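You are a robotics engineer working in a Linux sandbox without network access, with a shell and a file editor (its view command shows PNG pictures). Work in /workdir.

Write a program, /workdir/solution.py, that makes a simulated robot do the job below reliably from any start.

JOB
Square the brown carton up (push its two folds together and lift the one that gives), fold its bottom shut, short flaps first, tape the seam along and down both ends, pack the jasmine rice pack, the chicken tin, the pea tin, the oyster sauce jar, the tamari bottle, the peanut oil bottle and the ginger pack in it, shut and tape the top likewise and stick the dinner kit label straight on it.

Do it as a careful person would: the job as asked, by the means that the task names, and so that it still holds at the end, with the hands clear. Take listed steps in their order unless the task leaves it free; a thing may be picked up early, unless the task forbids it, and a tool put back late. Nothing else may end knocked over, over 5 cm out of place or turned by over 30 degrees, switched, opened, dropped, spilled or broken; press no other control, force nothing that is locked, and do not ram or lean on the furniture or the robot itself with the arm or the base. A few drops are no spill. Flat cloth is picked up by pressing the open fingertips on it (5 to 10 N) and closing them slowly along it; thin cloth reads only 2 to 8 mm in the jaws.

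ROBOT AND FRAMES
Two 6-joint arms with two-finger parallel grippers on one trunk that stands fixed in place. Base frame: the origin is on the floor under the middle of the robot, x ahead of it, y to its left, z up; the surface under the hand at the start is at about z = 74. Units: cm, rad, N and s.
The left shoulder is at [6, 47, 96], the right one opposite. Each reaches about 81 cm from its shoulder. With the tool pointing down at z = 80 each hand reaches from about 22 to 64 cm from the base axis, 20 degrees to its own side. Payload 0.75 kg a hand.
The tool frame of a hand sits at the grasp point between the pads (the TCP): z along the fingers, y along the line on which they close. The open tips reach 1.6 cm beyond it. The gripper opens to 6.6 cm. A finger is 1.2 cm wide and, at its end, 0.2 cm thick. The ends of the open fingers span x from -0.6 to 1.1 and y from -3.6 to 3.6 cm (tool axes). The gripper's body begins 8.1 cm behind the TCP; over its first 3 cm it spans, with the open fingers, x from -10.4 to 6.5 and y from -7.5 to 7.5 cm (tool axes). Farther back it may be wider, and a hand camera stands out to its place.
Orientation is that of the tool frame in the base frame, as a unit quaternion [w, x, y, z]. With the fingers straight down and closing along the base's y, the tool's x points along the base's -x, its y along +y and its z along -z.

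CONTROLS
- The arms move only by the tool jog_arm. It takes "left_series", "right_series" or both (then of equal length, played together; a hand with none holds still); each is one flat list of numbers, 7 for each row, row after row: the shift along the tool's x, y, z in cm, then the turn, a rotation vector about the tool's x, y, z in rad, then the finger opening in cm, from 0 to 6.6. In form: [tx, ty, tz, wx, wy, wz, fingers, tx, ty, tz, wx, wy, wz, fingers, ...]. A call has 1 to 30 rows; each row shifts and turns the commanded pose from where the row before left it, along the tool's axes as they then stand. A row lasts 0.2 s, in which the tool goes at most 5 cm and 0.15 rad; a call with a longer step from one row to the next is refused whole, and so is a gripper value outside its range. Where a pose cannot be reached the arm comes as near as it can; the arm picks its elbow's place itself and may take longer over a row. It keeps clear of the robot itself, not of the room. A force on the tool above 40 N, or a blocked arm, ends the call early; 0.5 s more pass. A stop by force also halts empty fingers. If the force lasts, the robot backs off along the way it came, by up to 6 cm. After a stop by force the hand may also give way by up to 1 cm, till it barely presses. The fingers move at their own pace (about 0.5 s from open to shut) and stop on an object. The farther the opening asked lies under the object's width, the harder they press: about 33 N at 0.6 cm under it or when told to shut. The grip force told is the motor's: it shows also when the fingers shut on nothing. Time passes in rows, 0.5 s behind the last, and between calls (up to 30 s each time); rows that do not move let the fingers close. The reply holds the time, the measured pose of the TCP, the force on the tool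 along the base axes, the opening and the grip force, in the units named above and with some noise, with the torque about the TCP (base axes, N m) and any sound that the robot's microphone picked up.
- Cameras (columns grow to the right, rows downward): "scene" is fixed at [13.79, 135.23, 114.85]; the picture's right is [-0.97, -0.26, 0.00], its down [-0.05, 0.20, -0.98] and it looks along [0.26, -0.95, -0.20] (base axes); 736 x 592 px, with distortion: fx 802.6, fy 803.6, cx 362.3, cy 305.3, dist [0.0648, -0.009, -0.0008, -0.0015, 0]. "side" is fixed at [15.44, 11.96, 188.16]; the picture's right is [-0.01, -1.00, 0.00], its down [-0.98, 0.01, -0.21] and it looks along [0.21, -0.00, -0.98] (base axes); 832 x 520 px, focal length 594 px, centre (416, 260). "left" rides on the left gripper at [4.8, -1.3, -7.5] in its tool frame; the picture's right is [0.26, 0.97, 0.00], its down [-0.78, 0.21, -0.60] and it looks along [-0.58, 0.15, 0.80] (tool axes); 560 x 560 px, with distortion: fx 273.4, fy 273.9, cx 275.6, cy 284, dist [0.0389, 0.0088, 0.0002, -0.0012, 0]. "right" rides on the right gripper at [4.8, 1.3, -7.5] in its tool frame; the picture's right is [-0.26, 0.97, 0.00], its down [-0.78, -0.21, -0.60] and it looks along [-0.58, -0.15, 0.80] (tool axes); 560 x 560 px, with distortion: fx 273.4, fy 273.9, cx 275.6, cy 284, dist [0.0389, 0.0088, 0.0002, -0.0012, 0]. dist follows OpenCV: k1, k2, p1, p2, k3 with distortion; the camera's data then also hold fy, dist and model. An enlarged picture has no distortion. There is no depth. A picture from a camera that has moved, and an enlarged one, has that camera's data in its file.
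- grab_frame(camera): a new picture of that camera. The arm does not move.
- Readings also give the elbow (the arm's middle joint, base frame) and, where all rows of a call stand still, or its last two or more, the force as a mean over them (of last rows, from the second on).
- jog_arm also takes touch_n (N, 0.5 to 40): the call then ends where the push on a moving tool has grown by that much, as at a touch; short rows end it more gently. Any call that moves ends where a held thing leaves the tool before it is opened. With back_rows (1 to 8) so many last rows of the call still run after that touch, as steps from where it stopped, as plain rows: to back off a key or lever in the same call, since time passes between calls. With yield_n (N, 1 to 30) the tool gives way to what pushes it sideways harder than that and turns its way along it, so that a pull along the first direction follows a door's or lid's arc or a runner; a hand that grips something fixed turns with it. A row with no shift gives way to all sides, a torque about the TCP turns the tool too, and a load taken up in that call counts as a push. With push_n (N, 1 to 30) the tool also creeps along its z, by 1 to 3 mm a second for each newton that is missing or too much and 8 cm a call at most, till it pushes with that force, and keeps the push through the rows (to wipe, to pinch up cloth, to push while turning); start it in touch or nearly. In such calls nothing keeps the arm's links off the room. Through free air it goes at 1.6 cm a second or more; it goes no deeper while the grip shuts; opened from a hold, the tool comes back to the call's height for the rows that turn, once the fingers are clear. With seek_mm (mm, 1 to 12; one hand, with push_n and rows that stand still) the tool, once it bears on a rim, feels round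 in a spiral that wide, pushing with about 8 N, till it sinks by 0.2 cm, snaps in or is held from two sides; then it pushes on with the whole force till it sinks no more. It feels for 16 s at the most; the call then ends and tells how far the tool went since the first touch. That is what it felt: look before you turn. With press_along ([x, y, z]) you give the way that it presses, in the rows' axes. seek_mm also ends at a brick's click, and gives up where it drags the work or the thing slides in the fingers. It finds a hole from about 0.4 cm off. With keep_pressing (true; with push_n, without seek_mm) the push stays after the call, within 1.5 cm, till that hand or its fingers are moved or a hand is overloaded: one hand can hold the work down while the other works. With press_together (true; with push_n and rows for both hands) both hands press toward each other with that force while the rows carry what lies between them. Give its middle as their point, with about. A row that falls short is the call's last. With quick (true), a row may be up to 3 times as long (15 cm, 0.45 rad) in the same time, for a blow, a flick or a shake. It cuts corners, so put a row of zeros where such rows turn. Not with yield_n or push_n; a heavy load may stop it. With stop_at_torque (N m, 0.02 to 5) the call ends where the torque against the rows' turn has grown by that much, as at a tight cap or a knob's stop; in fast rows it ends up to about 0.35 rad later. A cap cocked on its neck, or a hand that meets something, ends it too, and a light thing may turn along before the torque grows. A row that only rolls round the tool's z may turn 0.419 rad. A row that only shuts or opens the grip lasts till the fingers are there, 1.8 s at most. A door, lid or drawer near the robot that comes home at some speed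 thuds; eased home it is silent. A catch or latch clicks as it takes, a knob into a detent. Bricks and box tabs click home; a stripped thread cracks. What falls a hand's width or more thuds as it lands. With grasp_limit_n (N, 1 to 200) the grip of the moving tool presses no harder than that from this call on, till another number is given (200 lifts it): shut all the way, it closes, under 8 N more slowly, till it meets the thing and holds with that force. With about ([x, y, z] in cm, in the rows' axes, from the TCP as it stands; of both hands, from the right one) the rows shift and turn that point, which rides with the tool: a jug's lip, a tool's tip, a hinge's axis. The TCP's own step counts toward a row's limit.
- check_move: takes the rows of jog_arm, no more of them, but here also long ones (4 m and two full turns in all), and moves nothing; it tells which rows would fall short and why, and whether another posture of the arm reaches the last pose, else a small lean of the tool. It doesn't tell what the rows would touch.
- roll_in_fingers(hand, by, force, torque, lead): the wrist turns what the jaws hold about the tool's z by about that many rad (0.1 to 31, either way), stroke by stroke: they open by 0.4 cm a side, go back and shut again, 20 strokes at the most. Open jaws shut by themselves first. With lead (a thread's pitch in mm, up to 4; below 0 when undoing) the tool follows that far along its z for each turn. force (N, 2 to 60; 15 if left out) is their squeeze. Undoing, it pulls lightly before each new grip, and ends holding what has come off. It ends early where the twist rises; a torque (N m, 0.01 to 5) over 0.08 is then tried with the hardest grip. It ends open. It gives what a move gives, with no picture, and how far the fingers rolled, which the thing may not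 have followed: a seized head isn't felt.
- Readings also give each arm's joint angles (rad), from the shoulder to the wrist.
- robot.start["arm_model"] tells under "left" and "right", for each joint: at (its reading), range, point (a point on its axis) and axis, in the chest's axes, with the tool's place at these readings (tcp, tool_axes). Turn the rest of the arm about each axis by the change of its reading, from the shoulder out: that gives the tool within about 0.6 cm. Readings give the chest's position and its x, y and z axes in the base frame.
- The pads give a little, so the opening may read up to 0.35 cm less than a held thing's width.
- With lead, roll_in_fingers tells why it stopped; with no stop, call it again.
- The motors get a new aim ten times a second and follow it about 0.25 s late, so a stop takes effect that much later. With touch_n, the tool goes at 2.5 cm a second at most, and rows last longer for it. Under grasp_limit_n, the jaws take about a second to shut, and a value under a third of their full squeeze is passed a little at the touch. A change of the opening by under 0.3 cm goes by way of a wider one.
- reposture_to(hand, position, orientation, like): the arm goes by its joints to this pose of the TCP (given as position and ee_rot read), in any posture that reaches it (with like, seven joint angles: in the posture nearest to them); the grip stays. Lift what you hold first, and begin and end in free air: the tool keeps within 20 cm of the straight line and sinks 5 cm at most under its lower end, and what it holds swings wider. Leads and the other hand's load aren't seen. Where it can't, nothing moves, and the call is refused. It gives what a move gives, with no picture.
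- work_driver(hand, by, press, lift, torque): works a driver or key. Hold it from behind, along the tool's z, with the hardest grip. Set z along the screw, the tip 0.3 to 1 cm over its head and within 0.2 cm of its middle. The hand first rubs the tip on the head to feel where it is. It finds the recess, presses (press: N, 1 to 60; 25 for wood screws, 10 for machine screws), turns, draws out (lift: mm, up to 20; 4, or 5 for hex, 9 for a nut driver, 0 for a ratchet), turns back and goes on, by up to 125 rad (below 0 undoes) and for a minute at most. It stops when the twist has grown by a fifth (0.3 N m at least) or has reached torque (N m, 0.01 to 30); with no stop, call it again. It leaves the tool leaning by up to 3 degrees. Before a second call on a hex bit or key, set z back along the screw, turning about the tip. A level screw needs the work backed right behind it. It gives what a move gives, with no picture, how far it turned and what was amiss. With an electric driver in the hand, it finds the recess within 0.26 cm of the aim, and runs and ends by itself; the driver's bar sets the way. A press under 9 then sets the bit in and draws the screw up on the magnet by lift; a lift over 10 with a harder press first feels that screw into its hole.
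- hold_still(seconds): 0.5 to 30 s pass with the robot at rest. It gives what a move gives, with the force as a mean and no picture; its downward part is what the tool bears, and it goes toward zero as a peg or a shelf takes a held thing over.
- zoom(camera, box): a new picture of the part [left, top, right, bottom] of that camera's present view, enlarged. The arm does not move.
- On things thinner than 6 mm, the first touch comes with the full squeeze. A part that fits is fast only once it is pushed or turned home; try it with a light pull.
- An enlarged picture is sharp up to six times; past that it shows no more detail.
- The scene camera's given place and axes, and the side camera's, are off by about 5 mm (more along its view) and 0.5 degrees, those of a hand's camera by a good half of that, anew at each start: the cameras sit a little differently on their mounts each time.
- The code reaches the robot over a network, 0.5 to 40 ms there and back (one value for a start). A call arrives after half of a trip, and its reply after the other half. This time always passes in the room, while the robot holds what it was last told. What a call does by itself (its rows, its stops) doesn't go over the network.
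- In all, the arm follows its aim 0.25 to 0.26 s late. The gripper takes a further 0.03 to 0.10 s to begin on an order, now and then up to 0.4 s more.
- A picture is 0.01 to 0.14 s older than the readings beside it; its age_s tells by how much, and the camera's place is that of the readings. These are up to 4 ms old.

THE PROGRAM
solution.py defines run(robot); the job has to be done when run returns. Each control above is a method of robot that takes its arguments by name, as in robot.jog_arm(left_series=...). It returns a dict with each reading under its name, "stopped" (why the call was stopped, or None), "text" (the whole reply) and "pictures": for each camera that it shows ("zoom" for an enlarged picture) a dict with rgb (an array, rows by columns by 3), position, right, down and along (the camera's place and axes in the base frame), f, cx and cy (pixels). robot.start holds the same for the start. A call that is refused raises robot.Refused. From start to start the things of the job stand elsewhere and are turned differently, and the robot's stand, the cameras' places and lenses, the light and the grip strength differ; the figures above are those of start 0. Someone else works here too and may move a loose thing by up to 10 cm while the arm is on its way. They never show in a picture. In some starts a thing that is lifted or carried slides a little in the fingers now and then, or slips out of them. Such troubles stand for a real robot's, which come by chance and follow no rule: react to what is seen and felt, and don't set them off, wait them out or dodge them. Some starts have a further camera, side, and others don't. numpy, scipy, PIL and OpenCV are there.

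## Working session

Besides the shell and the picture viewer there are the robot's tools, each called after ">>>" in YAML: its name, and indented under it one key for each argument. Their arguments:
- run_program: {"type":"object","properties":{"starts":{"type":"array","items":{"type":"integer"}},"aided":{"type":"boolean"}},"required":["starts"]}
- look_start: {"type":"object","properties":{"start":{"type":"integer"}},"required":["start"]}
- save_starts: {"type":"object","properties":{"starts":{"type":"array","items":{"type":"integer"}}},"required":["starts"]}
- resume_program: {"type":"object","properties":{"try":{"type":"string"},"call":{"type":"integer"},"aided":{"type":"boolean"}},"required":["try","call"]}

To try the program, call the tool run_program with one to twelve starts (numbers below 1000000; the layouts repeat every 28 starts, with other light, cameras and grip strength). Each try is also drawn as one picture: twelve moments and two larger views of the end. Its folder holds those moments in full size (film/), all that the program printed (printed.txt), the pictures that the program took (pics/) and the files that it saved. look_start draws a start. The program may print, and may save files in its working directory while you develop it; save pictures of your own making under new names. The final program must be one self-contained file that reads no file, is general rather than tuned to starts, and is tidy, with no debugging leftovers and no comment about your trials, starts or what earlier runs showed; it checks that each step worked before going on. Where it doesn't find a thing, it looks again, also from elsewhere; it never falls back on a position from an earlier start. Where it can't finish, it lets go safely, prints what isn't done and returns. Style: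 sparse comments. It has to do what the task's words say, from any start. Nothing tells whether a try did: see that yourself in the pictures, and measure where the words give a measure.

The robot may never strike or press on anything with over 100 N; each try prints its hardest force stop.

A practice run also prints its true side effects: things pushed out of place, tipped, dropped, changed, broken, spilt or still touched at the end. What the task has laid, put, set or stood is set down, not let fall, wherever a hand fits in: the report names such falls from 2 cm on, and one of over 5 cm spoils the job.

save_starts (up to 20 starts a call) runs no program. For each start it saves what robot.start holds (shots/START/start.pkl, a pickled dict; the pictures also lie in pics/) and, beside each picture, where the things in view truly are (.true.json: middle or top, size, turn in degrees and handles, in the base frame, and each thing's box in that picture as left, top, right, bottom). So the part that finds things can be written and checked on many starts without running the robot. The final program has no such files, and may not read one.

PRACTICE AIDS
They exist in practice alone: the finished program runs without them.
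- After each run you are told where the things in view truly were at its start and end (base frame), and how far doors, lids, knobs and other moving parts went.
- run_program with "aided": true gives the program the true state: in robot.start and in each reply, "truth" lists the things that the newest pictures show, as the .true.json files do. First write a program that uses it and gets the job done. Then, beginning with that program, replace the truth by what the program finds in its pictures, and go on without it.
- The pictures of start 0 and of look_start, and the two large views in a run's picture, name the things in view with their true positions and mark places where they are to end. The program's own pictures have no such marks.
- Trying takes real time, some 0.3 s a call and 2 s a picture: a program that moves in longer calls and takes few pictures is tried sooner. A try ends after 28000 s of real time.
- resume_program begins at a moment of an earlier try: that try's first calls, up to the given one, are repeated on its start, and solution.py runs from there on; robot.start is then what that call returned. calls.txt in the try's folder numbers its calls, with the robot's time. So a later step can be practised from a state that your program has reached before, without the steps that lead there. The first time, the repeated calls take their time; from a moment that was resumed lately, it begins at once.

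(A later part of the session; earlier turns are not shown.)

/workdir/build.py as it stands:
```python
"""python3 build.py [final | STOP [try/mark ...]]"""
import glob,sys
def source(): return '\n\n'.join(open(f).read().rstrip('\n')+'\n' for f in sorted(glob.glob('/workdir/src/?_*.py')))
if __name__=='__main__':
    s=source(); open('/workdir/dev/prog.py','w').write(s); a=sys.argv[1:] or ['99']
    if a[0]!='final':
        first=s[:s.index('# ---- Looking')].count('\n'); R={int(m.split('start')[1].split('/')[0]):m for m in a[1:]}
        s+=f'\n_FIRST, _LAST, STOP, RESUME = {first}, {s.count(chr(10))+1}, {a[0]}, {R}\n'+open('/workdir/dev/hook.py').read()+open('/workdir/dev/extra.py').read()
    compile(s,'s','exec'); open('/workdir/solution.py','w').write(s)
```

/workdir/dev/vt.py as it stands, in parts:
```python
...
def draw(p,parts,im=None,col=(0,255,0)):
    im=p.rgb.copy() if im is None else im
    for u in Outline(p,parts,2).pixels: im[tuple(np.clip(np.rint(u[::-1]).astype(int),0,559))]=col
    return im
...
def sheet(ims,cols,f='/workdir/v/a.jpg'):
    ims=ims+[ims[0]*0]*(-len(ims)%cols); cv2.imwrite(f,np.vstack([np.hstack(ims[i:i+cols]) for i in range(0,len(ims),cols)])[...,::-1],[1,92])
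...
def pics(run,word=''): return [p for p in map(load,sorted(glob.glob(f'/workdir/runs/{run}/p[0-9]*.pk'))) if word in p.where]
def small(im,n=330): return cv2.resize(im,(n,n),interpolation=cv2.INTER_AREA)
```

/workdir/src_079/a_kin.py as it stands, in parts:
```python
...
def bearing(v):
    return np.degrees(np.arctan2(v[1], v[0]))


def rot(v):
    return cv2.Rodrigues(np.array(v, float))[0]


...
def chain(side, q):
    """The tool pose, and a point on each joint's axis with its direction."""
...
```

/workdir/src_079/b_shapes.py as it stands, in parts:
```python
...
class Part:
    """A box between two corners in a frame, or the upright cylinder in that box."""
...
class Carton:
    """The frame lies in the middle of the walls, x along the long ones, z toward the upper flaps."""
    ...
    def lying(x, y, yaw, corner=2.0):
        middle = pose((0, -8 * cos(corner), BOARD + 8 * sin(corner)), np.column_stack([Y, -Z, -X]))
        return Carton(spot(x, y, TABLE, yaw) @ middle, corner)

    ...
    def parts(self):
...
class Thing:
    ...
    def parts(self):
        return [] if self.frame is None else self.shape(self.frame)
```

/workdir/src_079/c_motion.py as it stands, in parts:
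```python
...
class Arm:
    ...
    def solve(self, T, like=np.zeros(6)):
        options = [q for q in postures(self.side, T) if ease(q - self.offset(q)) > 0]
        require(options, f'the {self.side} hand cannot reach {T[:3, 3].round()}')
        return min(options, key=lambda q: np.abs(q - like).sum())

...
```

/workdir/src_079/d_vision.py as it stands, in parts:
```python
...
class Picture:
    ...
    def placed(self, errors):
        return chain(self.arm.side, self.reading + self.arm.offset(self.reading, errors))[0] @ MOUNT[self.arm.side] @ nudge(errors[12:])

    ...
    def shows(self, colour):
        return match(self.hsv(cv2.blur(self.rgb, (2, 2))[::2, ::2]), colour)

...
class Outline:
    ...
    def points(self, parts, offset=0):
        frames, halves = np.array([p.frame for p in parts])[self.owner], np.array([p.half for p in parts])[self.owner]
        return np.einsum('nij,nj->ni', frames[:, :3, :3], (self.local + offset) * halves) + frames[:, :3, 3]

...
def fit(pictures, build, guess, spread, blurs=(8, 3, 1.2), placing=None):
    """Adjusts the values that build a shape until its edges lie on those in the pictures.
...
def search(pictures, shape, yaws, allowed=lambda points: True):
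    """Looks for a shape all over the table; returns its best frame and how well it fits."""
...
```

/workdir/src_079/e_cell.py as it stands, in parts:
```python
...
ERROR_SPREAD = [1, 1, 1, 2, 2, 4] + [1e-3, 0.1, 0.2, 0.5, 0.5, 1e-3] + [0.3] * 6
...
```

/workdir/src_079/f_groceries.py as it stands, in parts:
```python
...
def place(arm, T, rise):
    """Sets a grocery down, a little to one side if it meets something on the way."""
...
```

```bash
cd /workdir && cat runs/079_start47/log.txt | cut -c1-220; cat dev/vt.py; cat src/d_vision.py
```

```text
  calibrate sup 0.08 (0.0,0.0,0.0,0.0,0.0,0.0) (0.0,0.0,0.0,0.0,0.0,0.0) None
  RETRY 74 the flat carton is not clearly seen [('survey', 1135), ('calibrate', 1042)]
  calibrate sup 0.07 (0.0,0.0,0.0,0.0,0.0,0.0) (0.0,0.0,0.0,0.0,0.0,0.0) None
  RETRY 147 the flat carton is not clearly seen [('survey', 1135), ('calibrate', 1042)]
  calibrate sup 0.79 (0.8,0.0,0.5,-0.5,1.1,2.4) (2.5,0.2,0.1,-4.6,-1.5,-1.5) at(38.7,-4.4) y89 S2 [0, 0, 0, 0] err(-0.0,0.3,-0.0)0
# m1 call 220 t 333 real 1057 find everything
  front 26.0 edge 49.5 jasm(-0.3,0.4)-0 chic(-0.2,0.0) pea (-0.3,0.2) oyst(-0.2,0.4) tama(-0.2,0.5) pean(-0.3,0.3) ging(-0.3,0.3)1 tape(-0.1,0.3)1 labe(-0.0,0.8)1
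  placed 235 (54.6,45.5) jasm(-0.4,0.2)-1
  placed 249 (39.4,45.5) chic(-0.7,0.2)
  placed 263 (30.4,35.0) pea (-0.5,0.2)
  placed 277 (60.5,39.5) oyst(-0.5,0.6)
  placed 292 (30.5,45.5) tama(-0.1,0.2)
  placed 306 (54.5,34.9) ging(-0.0,0.4)-1
# m2 call 307 t 445 real 1417 make room
# m3 call 308 t 446 real 1419 -
  measure 311 sup 0.82/101 at(38.5,-4.3) y89 S2 [0, 0, 0, 0] err(-0.2,0.4,-0.0)0 |  S=2
  measure 320 sup 0.94/102 at(46.3,9.4) y90 S2 [0, 0, 0, 0] err(-0.3,0.4,-0.0)0 |  S=2
  measure 337 sup 0.55/160 at(46.6,7.5) y92 S30 [0, 0, 0, 0] err(-0.4,0.5,-0.0)1 |  S=30
# m4 call 338 t 497 real 1564 open the carton
  measure 349 sup 0.35/138 at(40.4,-3.3) y41 S48 [6, -14, -7, 2] err(0.4,-0.3,0.4)0 |  S=49
# m5 call 350 t 521 real 1642 stand it up
  measure 365 sup 0.78/287 at(37.4,-0.4) y-39 S93 [0, -1, 2, -2] err(-0.2,0.2,-0.1)1 |  S=94
# m6 call 366 t 547 real 1742 square it
  measure 386 sup 0.74/152 at(36.2,-0.5) y-40 S90 [90, -8, 97, 5] err(-0.8,-0.3,0.0)0 |  S=88 lb=93 rb=93
  flaps 386 True [-36, -17, -2, -21, -19, -15]  S=88 lb=93 rb=93
  measure 400 sup 0.59/84 at(36.7,-0.8) y-39 S92 [90, 90, 90, 90] err(0.1,0.7,-0.1)1 | S=92 bb=90 fb=90 lb=93 rb=93
  flaps 400 True [-3, -3, -4, -8, -7, -6] S=92 bb=90 fb=90 lb=93 rb=93
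# m7 call 401 t 638 real 1997 fold the bottom
  gun 414 (0.4,0.5,0.5) (-1.5,-6.7,-1.6) sup 0.59  R(8.9,2.8,4.4)T(9.0,2.8,4.3)t98
  gun 417 (0.4,0.5,0.6) (-1.1,-7.1,-2.1) sup 0.82  R(8.8,0.3,3.7)T(8.9,0.0,3.7)t90
  gun 428 (0.4,0.4,0.7) (-0.5,-7.2,-2.4) sup 0.75  R(9.1,0.3,3.9)T(9.2,0.0,3.5)t90
  gun 439 (0.7,0.4,0.8) (-0.0,-7.6,-2.6) sup 0.73  R(9.5,0.4,3.7)T(9.4,0.0,3.4)t91
  measure 474 sup 0.69/141 at(36.5,0.4) y-39 S92 [90, 90, 90, 90] err(-0.0,0.5,0.0)0 | S=92 bb=90 fb=90 lb=93 rb=93
  tape 483 [1.0, 1.0, 1.0]
# m8 call 484 t 778 real 2505 tape the bottom
# m9 call 485 t 780 real 2510 make room for packing
FAIL 9 turn the carton over Trouble('the right hand cannot work at [ 29. -13.  92.]') [('attempt', 1992), ('turn_over', 1590), ('reach', 615), ('require', 21)]
"""offline vision test helpers"""
import sys,pickle,time,os; sys.path[:0]=['/workdir','/workdir/dev']
import build; open('/workdir/dev/prog.py','w').write(build.source())
from prog import *
np.set_printoptions(precision=2,suppress=True,linewidth=200)
class A:
    gap=6.6
    def __init__(s,side): s.side=side; s.errors=np.zeros(18)
    def offset(s,q,e): return np.radians(e[:6]+e[6:12]*weight_torques(s.side,q))
def survey(s,errors=None):
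    D,T=pickle.load(open(f'/workdir/data/survey{s}.pkl','rb')); arms={k:A(k) for k in SIDES}; P=[]
    if errors is not None: arms['left'].errors,arms['right'].errors=errors[:18],errors[18:36]
    for k,d,q in D:
        arms[k].reading=q[k]; o=SIDES[k=='left']; P.append(Picture(d,arms[k],arm_parts(o,q[o],6.6)))
    return P,T
def draw(p,parts,im=None,col=(0,255,0)):
    im=p.rgb.copy() if im is None else im
    for u in Outline(p,parts,2).pixels: im[tuple(np.clip(np.rint(u[::-1]).astype(int),0,559))]=col
    return im
def crop(p,im,at,size,out=240):
    u=p.project(np.array(at)); r=max(10,p.focal[0]*size/norm(at-p.place[:3,3])); M=np.array([[out/2/r,0,out/2-u[0]*out/2/r],[0,out/2/r,out/2-u[1]*out/2/r]])
    return cv2.warpAffine(im,M,(out,out),flags=cv2.INTER_LINEAR)
def sheet(ims,cols,f='/workdir/v/a.jpg'):
    ims=ims+[ims[0]*0]*(-len(ims)%cols); cv2.imwrite(f,np.vstack([np.hstack(ims[i:i+cols]) for i in range(0,len(ims),cols)])[...,::-1],[1,92])
STARTS=(1,9,14,15,16,20,21,25)
def tpose(T,n): t=T[n]; return spot(*t['centre'][:2],74,t['yaw']+90*('label' in n))
import prog,glob
class U(pickle.Unpickler):
    def persistent_load(s,n): return getattr(prog,n,None)
def _pset(p,d): vars(p).update(d,rgb=np.ascontiguousarray(cv2.imdecode(d['rgb'],1)[...,::-1]),clear=cv2.imdecode(d['clear'],0))
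Picture.__setstate__=_pset
def load(f): return U(open(f if f[0]=='/' else f'/workdir/runs/{f}.pk','rb')).load()
def pics(run,word=''): return [p for p in map(load,sorted(glob.glob(f'/workdir/runs/{run}/p[0-9]*.pk'))) if word in p.where]
def small(im,n=330): return cv2.resize(im,(n,n),interpolation=cv2.INTER_AREA)
# ---- Pictures ----

MOUNT = {'left': pose((4.8, -1.3, -7.5), aim(vec(-0.577, 0.153, 0.802), vec(0.257, 0.966, 0))),
         'right': pose((4.8, 1.3, -7.5), aim(vec(-0.577, -0.153, 0.802), vec(-0.257, 0.966, 0)))}

# Ranges of hue, saturation and brightness, the last relative to the table's.
ANY = (-360, 360)
COLOURS = {'brown': ((22, 39), (0.25, 0.62), (0.25, 2.5)), 'amber': ((22, 34), (0.48, 1), (0.3, 2.5)),
           'yellow': ((36, 48), (0.45, 1), (0.3, 2.5)), 'rust': ((8, 18), (0.42, 1), (0.3, 2.5)),
           'red': ((-14, 7), (0.35, 1), (0.3, 2.5)), 'green': ((90, 150), (0.25, 1), (0.2, 2.5)),
           'blue': ((205, 232), (0.38, 1), (0.3, 2.5)), 'purple': ((260, 305), (0.25, 1), (0.25, 2.5)),
           'black': (ANY, (0, 0.35), (0.01, 0.38)), 'sauce': (ANY, (0, 0.7), (0.01, 0.42)),
           'metal': (ANY, (0, 0.22), (0.35, 9)), 'white': (ANY, (0, 0.18), (0.7, 9)),
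           'tape': ((-10, 38), (0.22, 1), (0.05, 2.5))}


def nudge(six):
    return pose(six[:3], rot(np.radians(six[3:])))


def match(hsv, colour):
    """How well each pixel fits a colour, from 0 to 1."""
    (h0, h1), (s0, s1), (v0, v1) = COLOURS[colour]
    h, s, v = np.moveaxis(hsv, -1, 0)
    hue = ((h1 - h0) / 2 - np.abs(wrap(h - (h0 + h1) / 2, 360))) / 4
    light = np.minimum(np.log((v + 1e-3) / v0), np.log(v1 / (v + 1e-3))) / 0.4
    return np.clip(1 + np.minimum(np.minimum(hue, light), np.minimum(s - s0, s1 - s) / 0.1), 0, 1)


class Picture:
    def __init__(self, data, arm, hiding=()):
        self.rgb = np.ascontiguousarray(data['rgb'])
        self.focal, self.centre = vec(data['f'], data.get('fy') or data['f']), vec(data['cx'], data['cy'])
        self.dist = np.zeros(5) if data.get('dist') is None else vec(*data['dist'])
        self.arm, self.reading, self.hiding = arm, arm.reading, list(hiding)
        self.place = self.placed(arm.errors)
        self.clear = self.beside_fingers(arm.gap)
        pixels = self.rgb[::6, ::6][self.clear[::6, ::6] > 0].astype(np.float32) + 1
        plain = pixels[pixels.min(1) / pixels.max(1) >= min(0.78, np.quantile(pixels.min(1) / pixels.max(1), 0.9))]
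        order = np.argsort(plain.sum(1))
        self.white = plain[order[len(order) // 2:len(order) * 9 // 10]].mean(0)

    def placed(self, errors):
        return chain(self.arm.side, self.reading + self.arm.offset(self.reading, errors))[0] @ MOUNT[self.arm.side] @ nudge(errors[12:])

    def beside_fingers(self, gap):
        clear = np.zeros(self.rgb.shape[:2], np.uint8)
        clear[2:-2, 2:-2] = 1
        finger = [(x, gap / 2 + y, z) for xs, thick, z in (((-0.5, 1), 0.3, 1.7), ((-2.2, 2.2), 2.5, -3.9), ((-2.8, 2.8), 2.5, -7))
                  for x in xs for y in (0, thick)]
        for s in (-1, 1):
            outline = self.project(np.array(finger) * (1, s, 1), MOUNT[self.arm.side])
            cv2.fillConvexPoly(clear, cv2.convexHull(outline.astype(np.int32)), 0)
            cv2.polylines(clear, [cv2.convexHull(outline.astype(np.int32))], True, 0, int(self.focal[0] / 12))
        return clear

    def project(self, points, place=None):
        c = apply(inv(self.place if place is None else place), points)
        depth = np.maximum(c[..., 2], 1e-3)
        x, y = np.clip(c[..., 0] / depth, -9, 9), np.clip(c[..., 1] / depth, -9, 9)
        k1, k2, p1, p2, _ = self.dist
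        r = np.minimum(x * x + y * y, 2.5)
        gain = 1 + k1 * r + k2 * r * r
        bent = [x * gain + 2 * p1 * x * y + p2 * (r + 2 * x * x), y * gain + p1 * (r + 2 * y * y) + 2 * p2 * x * y]
        return np.stack(bent, -1) * self.focal + self.centre

    def rays(self, pixels):
        K = np.array([[self.focal[0], 0, self.centre[0]], [0, self.focal[1], self.centre[1]], [0, 0, 1]])
        flat = cv2.undistortPoints(np.array(pixels, float).reshape(-1, 1, 2), K, self.dist)[:, 0]
        return unit(np.column_stack([flat, np.ones(len(flat))]) @ self.place[:3, :3].T)

    def pick(self, image, pixels):
        u, v = np.moveaxis(np.clip(np.rint(pixels).astype(int), 0, np.array(image.shape[1::-1]) - 1), -1, 0)
        return image[v, u]

    def hsv(self, colours):
        colours = np.asarray(colours, np.float32) / self.white
        return cv2.cvtColor(colours.reshape(-1, 1, 3), cv2.COLOR_RGB2HSV).reshape(colours.shape)

    def shows(self, colour):
        return match(self.hsv(cv2.blur(self.rgb, (2, 2))[::2, ::2]), colour)

    def sees(self, points, parts=()):
        """Which points lie in the picture with nothing in front of them."""
        eye = self.place[:3, 3]
        depth = cast(self.hiding + list(parts), eye, unit(points - eye))[1]
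        return (self.pick(self.clear, self.project(points)) > 0) & (depth > norm(points - eye) - 0.2)


class Outline:
    """The visible edges of some parts in a picture, and how edge-like the picture is across each."""

    def __init__(self, picture, parts, reach):
        self.picture = picture
        eye = picture.place[:3, 3]
        edges = [part.edges(eye, 1.5 if part.colour == 'brown' else 0.7) for part in parts]
        self.owner = np.concatenate([np.full(len(points), k) for k, (points, _) in enumerate(edges)])
        self.local, ahead = (np.vstack(a) for a in zip(*edges))
        points = self.points(parts)
        pixels = picture.project(points)
        along = unit(picture.project(self.points(parts, 0.01 * ahead)) - pixels)
        normal = along[:, ::-1] * (1, -1)
        behind = [cast(parts, eye, picture.rays(pixels + s * normal)) for s in (-2.5, 2.5)]
        flip = behind[0][1] > behind[1][1]
        normal[flip] *= -1
        colours = np.array([part.colour for part in parts] + [''])
        inner, outer = (colours[np.where(flip, behind[1 - k][0], behind[k][0])] for k in (0, 1))
        crease = (inner == outer) & (np.abs(behind[0][1] - behind[1][1]) < 2)
        keep = picture.sees(points + 0.15 * unit(eye - points), parts) & (inner != '') & ~crease
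        self.owner, self.local, self.pixels, self.normal = self.owner[keep], self.local[keep], pixels[keep], normal[keep]
        self.steps = np.arange(-reach - 3, reach + 3.1, 0.5)
        self.peaks = self.edginess(along[keep], inner[keep], (inner != outer)[keep]) if keep.any() else np.zeros((0, len(self.steps)))

    def points(self, parts, offset=0):
        frames, halves = np.array([p.frame for p in parts])[self.owner], np.array([p.half for p in parts])[self.owner]
        return np.einsum('nij,nj->ni', frames[:, :3, :3], (self.local + offset) * halves) + frames[:, :3, 3]

    def moved(self, parts, place=None):
        return ((self.picture.project(self.points(parts), place) - self.pixels) * self.normal).sum(1)

    def edginess(self, along, inner, distinct):
        picture = self.picture
        grid = self.pixels[:, None] + self.steps[:, None] * self.normal[:, None]
        rgb = np.mean([cv2.remap(picture.rgb, (grid + t * along[:, None]).astype(np.float32), None, cv2.INTER_LINEAR)
                       for t in (-1.5, 0, 1.5)], 0)
        rgb = cv2.GaussianBlur(rgb, (7, 1), 1.4)
        before, after = np.roll(rgb, 5, 1), np.roll(rgb, -5, 1)
        slope = (np.roll(rgb, -2, 1) - np.roll(rgb, 2, 1)) / picture.white
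        strength = norm(slope - 0.6 * slope.mean(-1, keepdims=True))
        peaks = (strength > np.roll(strength, 1, 1)) & (strength >= np.roll(strength, -1, 1))
        peaks = peaks * np.tanh(strength / (0.01 + 0.04 * ((before + after) / picture.white).mean(-1))) ** 2
        for colour in set(inner):
            rows = inner == colour
            peaks[rows] *= match(picture.hsv(before[rows]), colour)
            peaks[rows] *= 1 - 0.7 * distinct[rows, None] * match(picture.hsv(after[rows]), colour)
        peaks[:, :5] = peaks[:, -5:] = 0
        return peaks * picture.pick(picture.clear, grid)


def fit(pictures, build, guess, spread, blurs=(8, 3, 1.2), placing=None):
    """Adjusts the values that build a shape until its edges lie on those in the pictures.

    Returns the values, the share of edge points that found an edge, and how many there were.
    """
    guess, spread = vec(*guess), vec(*spread)
    scaled = np.zeros(len(guess))
    for blur, finer in zip(blurs, blurs[1:] + blurs[-1:]):
        values = guess + scaled * spread
        if placing:
            for picture in pictures:
                picture.place = placing(picture, values)
        outlines = [Outline(picture, build(values), round(2.5 * blur)) for picture in pictures]
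        peaks, steps = np.vstack([o.peaks for o in outlines]), outlines[0].steps
        slopes = []
        for other in values + 0.01 * np.diag(spread):
            parts = build(other)
            slopes.append(np.concatenate([o.moved(parts, placing and placing(o.picture, other)) for o in outlines]))
        J, change = 100 * np.array(slopes).T, np.zeros(len(guess))
        for width in np.geomspace(blur, finer, 10):
            pull = peaks * np.exp(-0.5 * ((steps - (J @ change)[:, None]) / width) ** 2)
            total = pull.sum(1)
            weighted = J.T * total / (total + 0.3) / (2 * width) ** 2
            change = np.linalg.solve(weighted @ J + np.eye(len(guess)), weighted @ (pull @ steps / (total + 1e-9)) - scaled)
        scaled += change
    return guess + scaled * spread, np.minimum(2 * total, 1).sum() / (len(total) + 5), len(total)


def likeness(pictures, parts, frames, count=150):
    """For each frame, how far the parts' colours fill their outline there and not its surroundings."""
    rng = np.random.default_rng(0)
    share = np.array([np.sort(part.half + 0.5)[1:].prod() for part in parts])
    chosen = [parts[k] for k in rng.choice(len(parts), count, p=share / share.sum())]
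    cloud = np.array([apply(part.frame, rng.uniform(-1, 1, 3) * (1.2 * part.half + 0.8)) for part in chosen])
    frames = np.array(frames)
    points = (cloud @ frames[:, :3, :3].swapaxes(1, 2) + frames[:, None, :3, 3]).reshape(-1, 3)
    colours = np.array([part.colour for part in parts] + [''])
    sums = np.zeros((4, len(points)))
    for picture in pictures:
        pixels = picture.project(points)
        seen = np.flatnonzero(picture.pick(picture.clear, pixels))
        if len(seen):
            eyes = np.einsum('fi,fij->fj', picture.place[:3, 3] - frames[:, :3, 3], frames[:, :3, :3])[seen // count]
            expected = colours[cast(parts, eyes, unit(cloud[seen % count] - eyes))[0]]
            hsv = picture.hsv(picture.pick(picture.rgb, pixels[seen]))
            fits = {colour: match(hsv, colour) for colour in set(colours) - {'', 'metal', 'white'}}
            sums[:, seen] += [sum(fits[c] * (expected == c) for c in fits), sum(expected == c for c in fits),
                              np.max(list(fits.values()), 0) * (expected == ''), expected == '']
    good, inside, stray, outside = sums.reshape(4, -1, count).sum(2)
    return good / (inside + count / 10) - (stray + count / 30) / (outside + count / 10) * 0.7


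def table_grid(step):
    return np.array([(x, y, TABLE) for x in np.arange(18, 84, step) for y in np.arange(-66, 66, step)])


def colour_map(pictures, points, colours, width=1):
    """The share of pixels in any of the colours around each point, as a mean over the pictures."""
    total, count = 0, 0.2
    for picture in pictures:
        pixels = picture.project(points)
        seen = picture.pick(picture.clear, pixels)
        size = max(1, round(width * picture.focal[0] / 80))
        image = cv2.blur(np.max([picture.shows(colour) for colour in colours], 0), (size, size))
        total, count = total + seen * picture.pick(image, pixels / 2), count + seen
    return total / count


def best_views(pictures, point, count=5):
    """The nearest pictures that show a point and what lies around it."""
    around = point + 3 * np.vstack([np.eye(3), -np.eye(3)])
    rated = [(p.sees(around).mean() ** 2 / norm(p.place[:3, 3] - point), p) for p in pictures]
    return [p for _, p in sorted(rated, key=lambda r: -r[0])[:count]]


def refine(pictures, shape, frame, blurs=(6, 2.5, 1.2)):
    """Fits a shape that lies on the table near a frame; returns its frame and how well it fits."""
    def moved(v):
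        return spot(*frame[:3, 3] + (v[0], v[1], 0), v[2]) @ pose(0, frame[:3, :3])

    values, support, _ = fit(pictures, lambda v: shape(moved(v)), (0, 0, 0), (1.5, 1.5, 15), blurs)
    return moved(values), support


def search(pictures, shape, yaws, allowed=lambda points: True):
    """Looks for a shape all over the table; returns its best frame and how well it fits."""
    parts = shape(np.eye(4))
    main = max(parts, key=lambda part: part.half.prod())
    size = main.half[:2].min()
    grid = table_grid(max(1, size / 4))
    colours = {part.colour for part in parts} - {'metal', 'white', 'sauce'}
    hint = np.prod([colour_map(pictures, grid + Z * main.frame[2, 3], [c], 2.5 * size) + 0.05 for c in colours], 0) * allowed(grid)
    cells = grid[np.argsort(-hint)[:min(300, 1200 // len(yaws))]]
    frames = [spot(*cell, yaw) @ pose(-main.frame[:3, 3] * (1, 1, 0)) for cell in cells for yaw in yaws]
    scores = likeness(pictures, parts, frames, 80)
    results = []
    while len(results) < 3:
        frame = frames[scores.argmax()]
        views = best_views(pictures, apply(frame, main.frame[:3, 3]))
        fitted, support = refine(views, shape, frame)
        results.append((fitted, support * likeness(views, parts, [fitted], 400)[0]))
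        scores[[d < 3 and a < 0.4 for d, a in (apart(frame, other) for other in frames)]] = -9
    return max(results, key=lambda r: r[1])
```

```bash
cd /workdir/dev && cat > c1.py <<'E'
from vt import *
P=pics('079_start47','overview')
print(len(P),[p.n for p in P])
ims=[]
for k in (0,16):
    Q=P[k:k+8]
    for p in Q: p.place=p.placed(np.zeros(18))
    bed,q=search(Q,lambda T: [Part(T, (-13.5, -27, 0), (13.5, 11, 1), 'brown')], range(-48, 49, 12),lambda points: (np.abs(points[:, 0] - 42) < 13) & (np.abs(points[:, 1]) < 31))
    print(bed[:2,3],bearing(bed[:3,0]),q,[p.white.round() for p in Q])
    if k==0: ims=[small(draw(p,Carton.lying(*bed[:2,3],bearing(bed[:3,0])).parts()),280) for p in Q]+[np.dstack([(p.shows('brown')*255).astype(np.uint8)]*3) for p in Q]
sheet(ims,4)
E
python3 c1.py
```

```text
24 [5, 8, 11, 14, 18, 21, 24, 27, 78, 81, 84, 87, 91, 94, 97, 100, 151, 154, 157, 160, 164, 167, 170, 173]
[40.05  2.1 ] -0.6390814001319736 0.19782532264622227 [array([131., 130., 135.], dtype=float32), array([140., 139., 145.], dtype=float32), array([157., 156., 165.], dtype=float32), array([140., 138., 143.], dtype=float32), array([140., 140., 148.], dtype=float32), array([175., 175., 184.], dtype=float32), array([178., 178., 186.], dtype=float32), array([172., 172., 180.], dtype=float32)]
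[40.03  2.14] -0.9274549148241286 0.20271743181422497 [array([125., 124., 128.], dtype=float32), array([144., 143., 150.], dtype=float32), array([152., 152., 160.], dtype=float32), array([130., 129., 133.], dtype=float32), array([161., 161., 169.], dtype=float32), array([186., 186., 195.], dtype=float32), array([178., 177., 185.], dtype=float32), array([162., 162., 170.], dtype=float32)]
```

View /workdir/v/a.jpg

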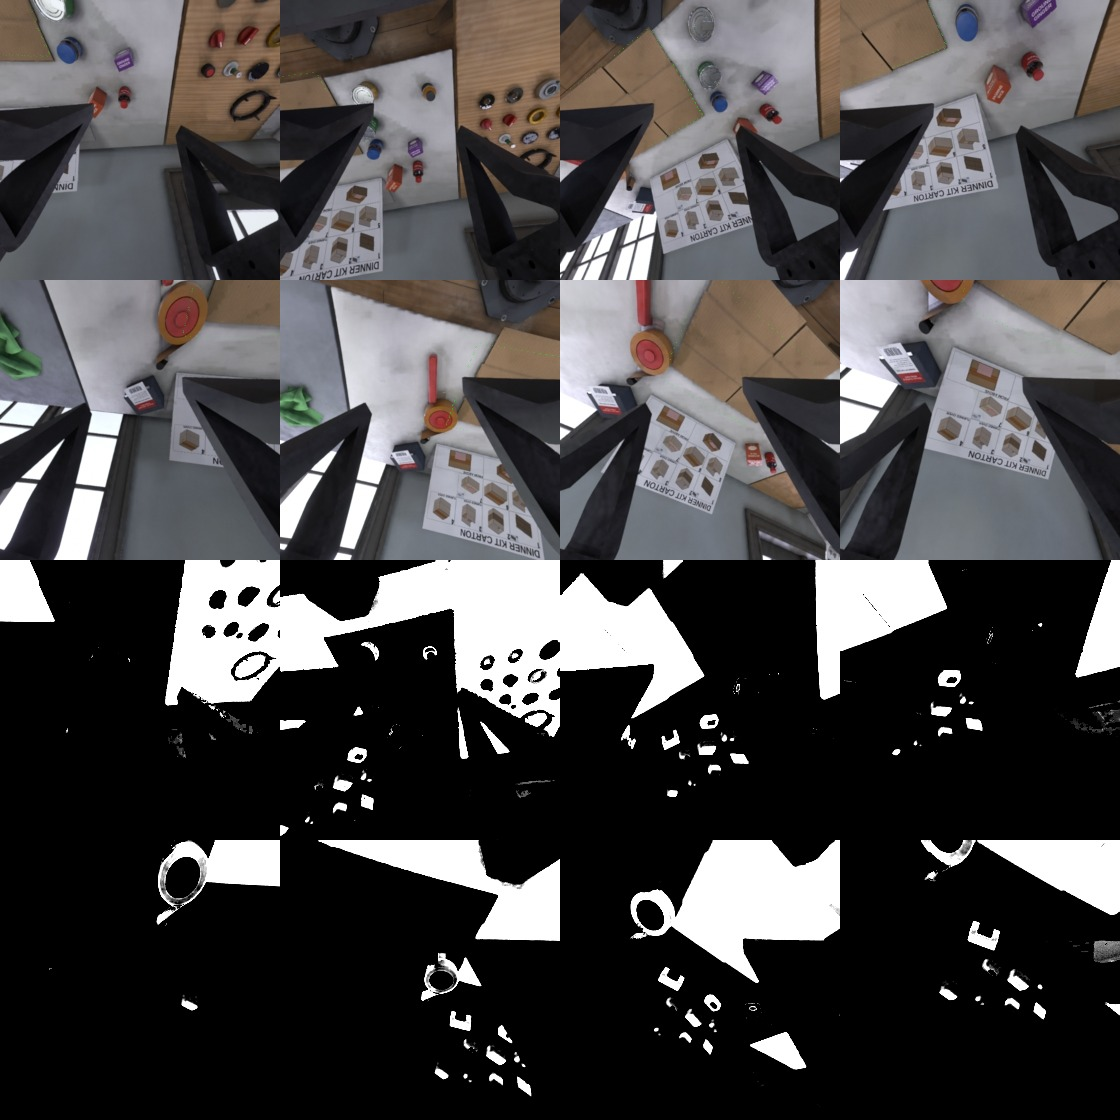

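```bash
cd /workdir/dev && cat > c2.py <<'E'
from vt import *
def errors(arm,v): return v[:18] if arm.side=='left' else v[18:36]
def go(Q,blurs,guess):
    t=time.time(); v,s,n=fit(Q,lambda v: Carton.lying(*v[36:]).parts(),[0]*36+guess,2*ERROR_SPREAD+[3,3,5],blurs,lambda p,v:p.placed(errors(p.arm,v)))
    print(blurs,'%.2f %d'%(s,n),v[:6],v[18:24],v[36:],'%.0fs'%(time.time()-t)); return v
if __name__=='__main__':
    P=pics('079_start47','calibrate')
    Q=P[:22]
    for b in ((16,),(16,8),(16,8,4),(16,8,4,2,1.2),(32,16,8,4,2,1.2),(24,16,12,8,4,2,1.2)): v=go(Q,b,[40.05,2.1,-.6])
    sheet([small(draw(p,Carton.lying(*v[36:]).parts()),280) for p in Q[8:]],5)
E
python3 c2.py
```

```text
(16,) 0.88 1663 [ 0.45  0.08 -0.13 -0.31  1.05  2.22] [ 1.36  0.28  0.04 -3.42 -1.58 -0.43] [38.53  3.11 -1.52] 1s
(16, 8) 0.93 1606 [ 0.57  0.03 -0.07 -0.5   1.01  2.29] [ 1.94  0.4  -0.13 -4.43 -1.56 -1.2 ] [38.71  3.23 -1.06] 1s
(16, 8, 4) 0.89 1594 [ 0.67 -0.05 -0.   -0.51  1.02  2.32] [ 2.2   0.58 -0.35 -4.6  -1.49 -1.45] [38.81  3.4  -0.89] 2s
(16, 8, 4, 2, 1.2) 0.76 1592 [ 0.83 -0.28 -0.01 -0.47  1.12  2.29] [ 2.5   0.71 -0.59 -4.65 -1.3  -1.55] [38.79  3.72 -0.55] 3s
(32, 16, 8, 4, 2, 1.2) 0.76 1592 [ 0.84 -0.23 -0.07 -0.46  1.12  2.34] [ 2.46  0.68 -0.56 -4.65 -1.31 -1.54] [38.83  3.69 -0.61] 3s
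(24, 16, 12, 8, 4, 2, 1.2) 0.76 1591 [ 0.85 -0.18 -0.09 -0.46  1.13  2.33] [ 2.44  0.69 -0.57 -4.65 -1.31 -1.55] [38.84  3.68 -0.62] 4s
```

View /workdir/v/a.jpg

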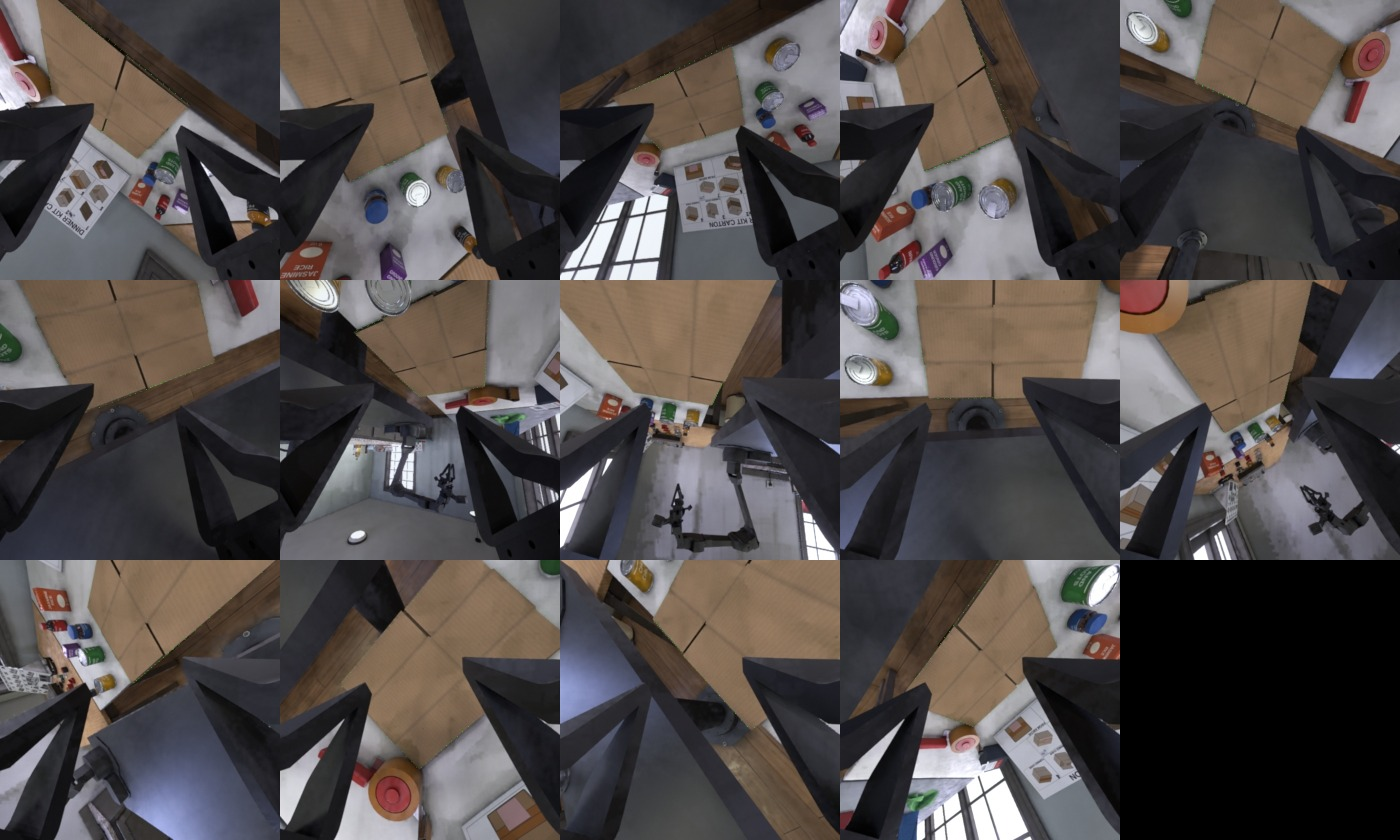

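```bash
cd /workdir/dev && cat > c3.py <<'E'
from c2 import *
P=pics('079_start47','calibrate')
for k in (0,22):
    Q=P[k:k+22]
    for p in Q: p.place=p.placed(np.zeros(18))
    for R in (Q[:8],Q[:15],Q):
        bed,q=search(R,lambda T: [Part(T, (-13.5, -27, 0), (13.5, 11, 1), 'brown')], range(-48, 49, 12),lambda points: (np.abs(points[:, 0] - 42) < 13) & (np.abs(points[:, 1]) < 31))
        print(len(R),bed[:2,3],bearing(bed[:3,0]),q)
    # where the tour was aimed
    A=np.zeros((3,3));b=np.zeros(3)
    for p in Q[8:]:
        T=chain(p.arm.side,p.reading)[0]; e=p.place[:3,3]; d=(T[:3,:3]@rot(-0.25*Y))[:,2]; M=np.eye(3)-np.outer(d,d); A+=M; b+=M@e
    print('aim',np.linalg.solve(A,b))
for g in ([30,2,0],[34,2,0],[46,2,0],[34,8,12],[30,8,-20]):
    print(g)
    for b in ((16,8,4,2,1.2),(48,32,16,8,4,2,1.2)): go(Q,b,g)
E
python3 c3.py; cd ..; grep -h "calibrate" runs/07[689]*/log.txt | sed -E 's/\([^)]*\) \([^)]*\) //' | sort | cut -c1-60 | tr '\n' ';'
```

```text
8 [40.05  2.1 ] -0.6390814001319736 0.19782532264622227
15 [39.08  3.84] 0.9287755009617462 0.22207113415739005
22 [32.33  5.35] 22.8283770435819 0.0499356561558688
aim [31.27 -1.28 73.38]
8 [40.07  2.12] -0.8957697788611666 0.20102428083553733
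15 [39.12  3.77] 0.837883629723705 0.25010380073084515
22 [34.45  2.99] 7.093268496428427 0.05015318368081247
aim [31.53 -1.29 73.38]
[30, 2, 0]
(16, 8, 4, 2, 1.2) 0.33 1569 [ 1.65  0.3   0.15 -1.1   0.74  1.92] [ 1.11  0.1  -0.51 -3.93 -2.25 -3.81] [31.83  3.49  1.66] 2s
(48, 32, 16, 8, 4, 2, 1.2) 0.76 1587 [ 0.76 -0.32  0.13 -0.47  1.    2.29] [ 2.57  0.69 -0.53 -4.68 -1.2  -1.43] [38.75  3.69 -0.62] 4s
[34, 2, 0]
(16, 8, 4, 2, 1.2) 0.54 1562 [ 2.11 -0.1  -0.09 -0.33  0.98  1.86] [ 4.25  0.82 -0.91 -4.79 -1.24 -1.43] [37.13  4.41  1.28] 3s
(48, 32, 16, 8, 4, 2, 1.2) 0.76 1585 [ 0.75 -0.33  0.15 -0.47  0.99  2.27] [ 2.58  0.71 -0.53 -4.68 -1.2  -1.42] [38.74  3.69 -0.62] 4s
[46, 2, 0]
(16, 8, 4, 2, 1.2) 0.23 1599 [ 0.7   0.52 -0.21 -0.66  0.92  2.56] [ 1.96  0.39 -0.37 -4.47 -1.59 -1.99] [47.32  2.9  -2.55] 3s
(48, 32, 16, 8, 4, 2, 1.2) 0.76 1589 [ 0.77 -0.31  0.16 -0.47  0.99  2.29] [ 2.54  0.73 -0.49 -4.68 -1.2  -1.43] [38.77  3.69 -0.62] 4s
[34, 8, 12]
(16, 8, 4, 2, 1.2) 0.76 1586 [ 0.76 -0.32  0.11 -0.47  0.99  2.25] [ 2.57  0.76 -0.5  -4.68 -1.19 -1.45] [38.75  3.71 -0.6 ] 3s
(48, 32, 16, 8, 4, 2, 1.2) 0.76 1589 [ 0.78 -0.36  0.16 -0.47  0.98  2.27] [ 2.57  0.78 -0.52 -4.69 -1.2  -1.42] [38.76  3.72 -0.58] 5s
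[30, 8, -20]
(16, 8, 4, 2, 1.2) 0.25 1511 [ 0.95  0.27  0.   -0.87  0.85  2.12] [ 1.06  0.45 -0.85 -4.09 -2.01 -1.51] [31.5   3.45 -0.64] 3s
(48, 32, 16, 8, 4, 2, 1.2) 0.76 1587 [ 0.76 -0.33  0.15 -0.47  0.99  2.28] [ 2.57  0.73 -0.53 -4.68 -1.19 -1.42] [38.75  3.7  -0.63] 5s
  RETRY 147 the flat carton is not clearly seen [('survey', ;  RETRY 74 the flat carton is not clearly seen [('survey', 1;  calibrate sup 0.07 None;  calibrate sup 0.08 None;  calibrate sup 0.79 at(30.4,-21.1) y96 S2 [0, 0, 0, 0] err(;  calibrate sup 0.79 at(38.7,-4.4) y89 S2 [0, 0, 0, 0] err(-;  calibrate sup 0.80 at(30.4,-21.1) y96 S2 [0, 0, 0, 0] err(;  calibrate sup 0.84 at(32.1,-21.7) y98 S2 [0, 0, 0, 0] err(;  calibrate sup 0.86 at(35.3,-3.0) y98 S2 [0, 0, 0, 0] err(0;  calibrate sup 0.87 at(45.3,-6.4) y111 S2 [0, 0, 0, 0] ;  calibrate sup 0.88 at(35.0,-11.5) y78 S2 [0, 0, 0, 0] err(;  calibrate sup 0.88 at(35.2,-2.9) y98 S2 [0, 0, 0, 0] err(0;  calibrate sup 0.90 at(35.0,-11.5) y78 S2 [0, 0, 0, 0] ;  calibrate sup 0.91 at(40.1,-13.7) y108 S2 [0, 0, 0, 0] err;  calibrate sup 0.93 at(36.9,-10.2) y101 S2 [0, 0, 0, 0] err;  calibrate sup 0.93 at(44.3,-8.6) y101 S2 [0, 0, 0, 0] err(;  calibrate sup 0.93 at(46.4,-4.9) y88 S2 [0, 0, 0, 0] err(0;  calibrate sup 0.93 at(47.3,16.8) y79 S2 [0, 0, 0, 0] err(0;  calibrate sup 0.93 at(48.6,-21.1) y93 S2 [0, 0, 0, 0] ;  calibrate sup 0.94 at(44.8,0.3) y91 S2 [0, 0, 0, 0] err(-0;  calibrate sup 0.94 at(45.9,-10.6) y96 S2 [0, 0, 0, 0] err(;  calibrate sup 0.94 at(49.4,-14.9) y90 S2 [0, 0, 0, 0] err(;  calibrate sup 0.95 at(37.7,-18.5) y97 S2 [0, 0, 0, 0] err(;  calibrate sup 0.95 at(44.3,5.6) y91 S2 [0, 0, 0, 0] err(-0;  calibrate sup 0.95 at(44.4,-8.6) y101 S2 [0, 0, 0, 0] err(;  calibrate sup 0.95 at(44.8,0.3) y91 S2 [0, 0, 0, 0] err(0.;  calibrate sup 0.95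 at(45.3,3.0) y120 S2 [0, 0, 0, 0] err(0;  calibrate sup 0.96 at(39.2,-0.1) y90 S2 [0, 0, 0, 0] err(-;  calibrate sup 0.96 at(44.4,-2.6) y78 S2 [0, 0, 0, 0] err(-;  calibrate sup 0.96 at(44.5,-5.2) y90 S2 [0, 0, 0, 0] err(-;  calibrate sup 0.96 at(45.0,-4.9) y90 S2 [0, 0, 0, 0] err(0;  calibrate sup 0.96 at(45.2,-5.7) y92 S2 [0, 0, 0, 0] err(-;  calibrate sup 0.96 at(46.9,-8.8) y84 S2 [0, 0, 0, 0] err(-;  calibrate sup 0.96 at(48.1,-2.6) y89 S2 [0, 0, 0, 0] err(0;  calibrate sup 0.97 at(39.3,-0.1) y90 S2 [0, 0, 0, 0] err(-;  calibrate sup 0.97 at(44.3,-2.5) y78 S2 [0, 0, 0, 0] err(-;  calibrate sup 0.97 at(44.4,-15.1) y90 S2 [0, 0, 0, 0] ;  calibrate sup 0.97 at(44.6,-4.5) y91 S2 [0, 0, 0, 0] err(-;  calibrate sup 0.97 at(46.2,-14.2) y98 S2 [0, 0, 0, 0] ;  calibrate sup 0.98 at(44.4,-2.5) y78 S2 [0, 0, 0, 0] err(-;
```

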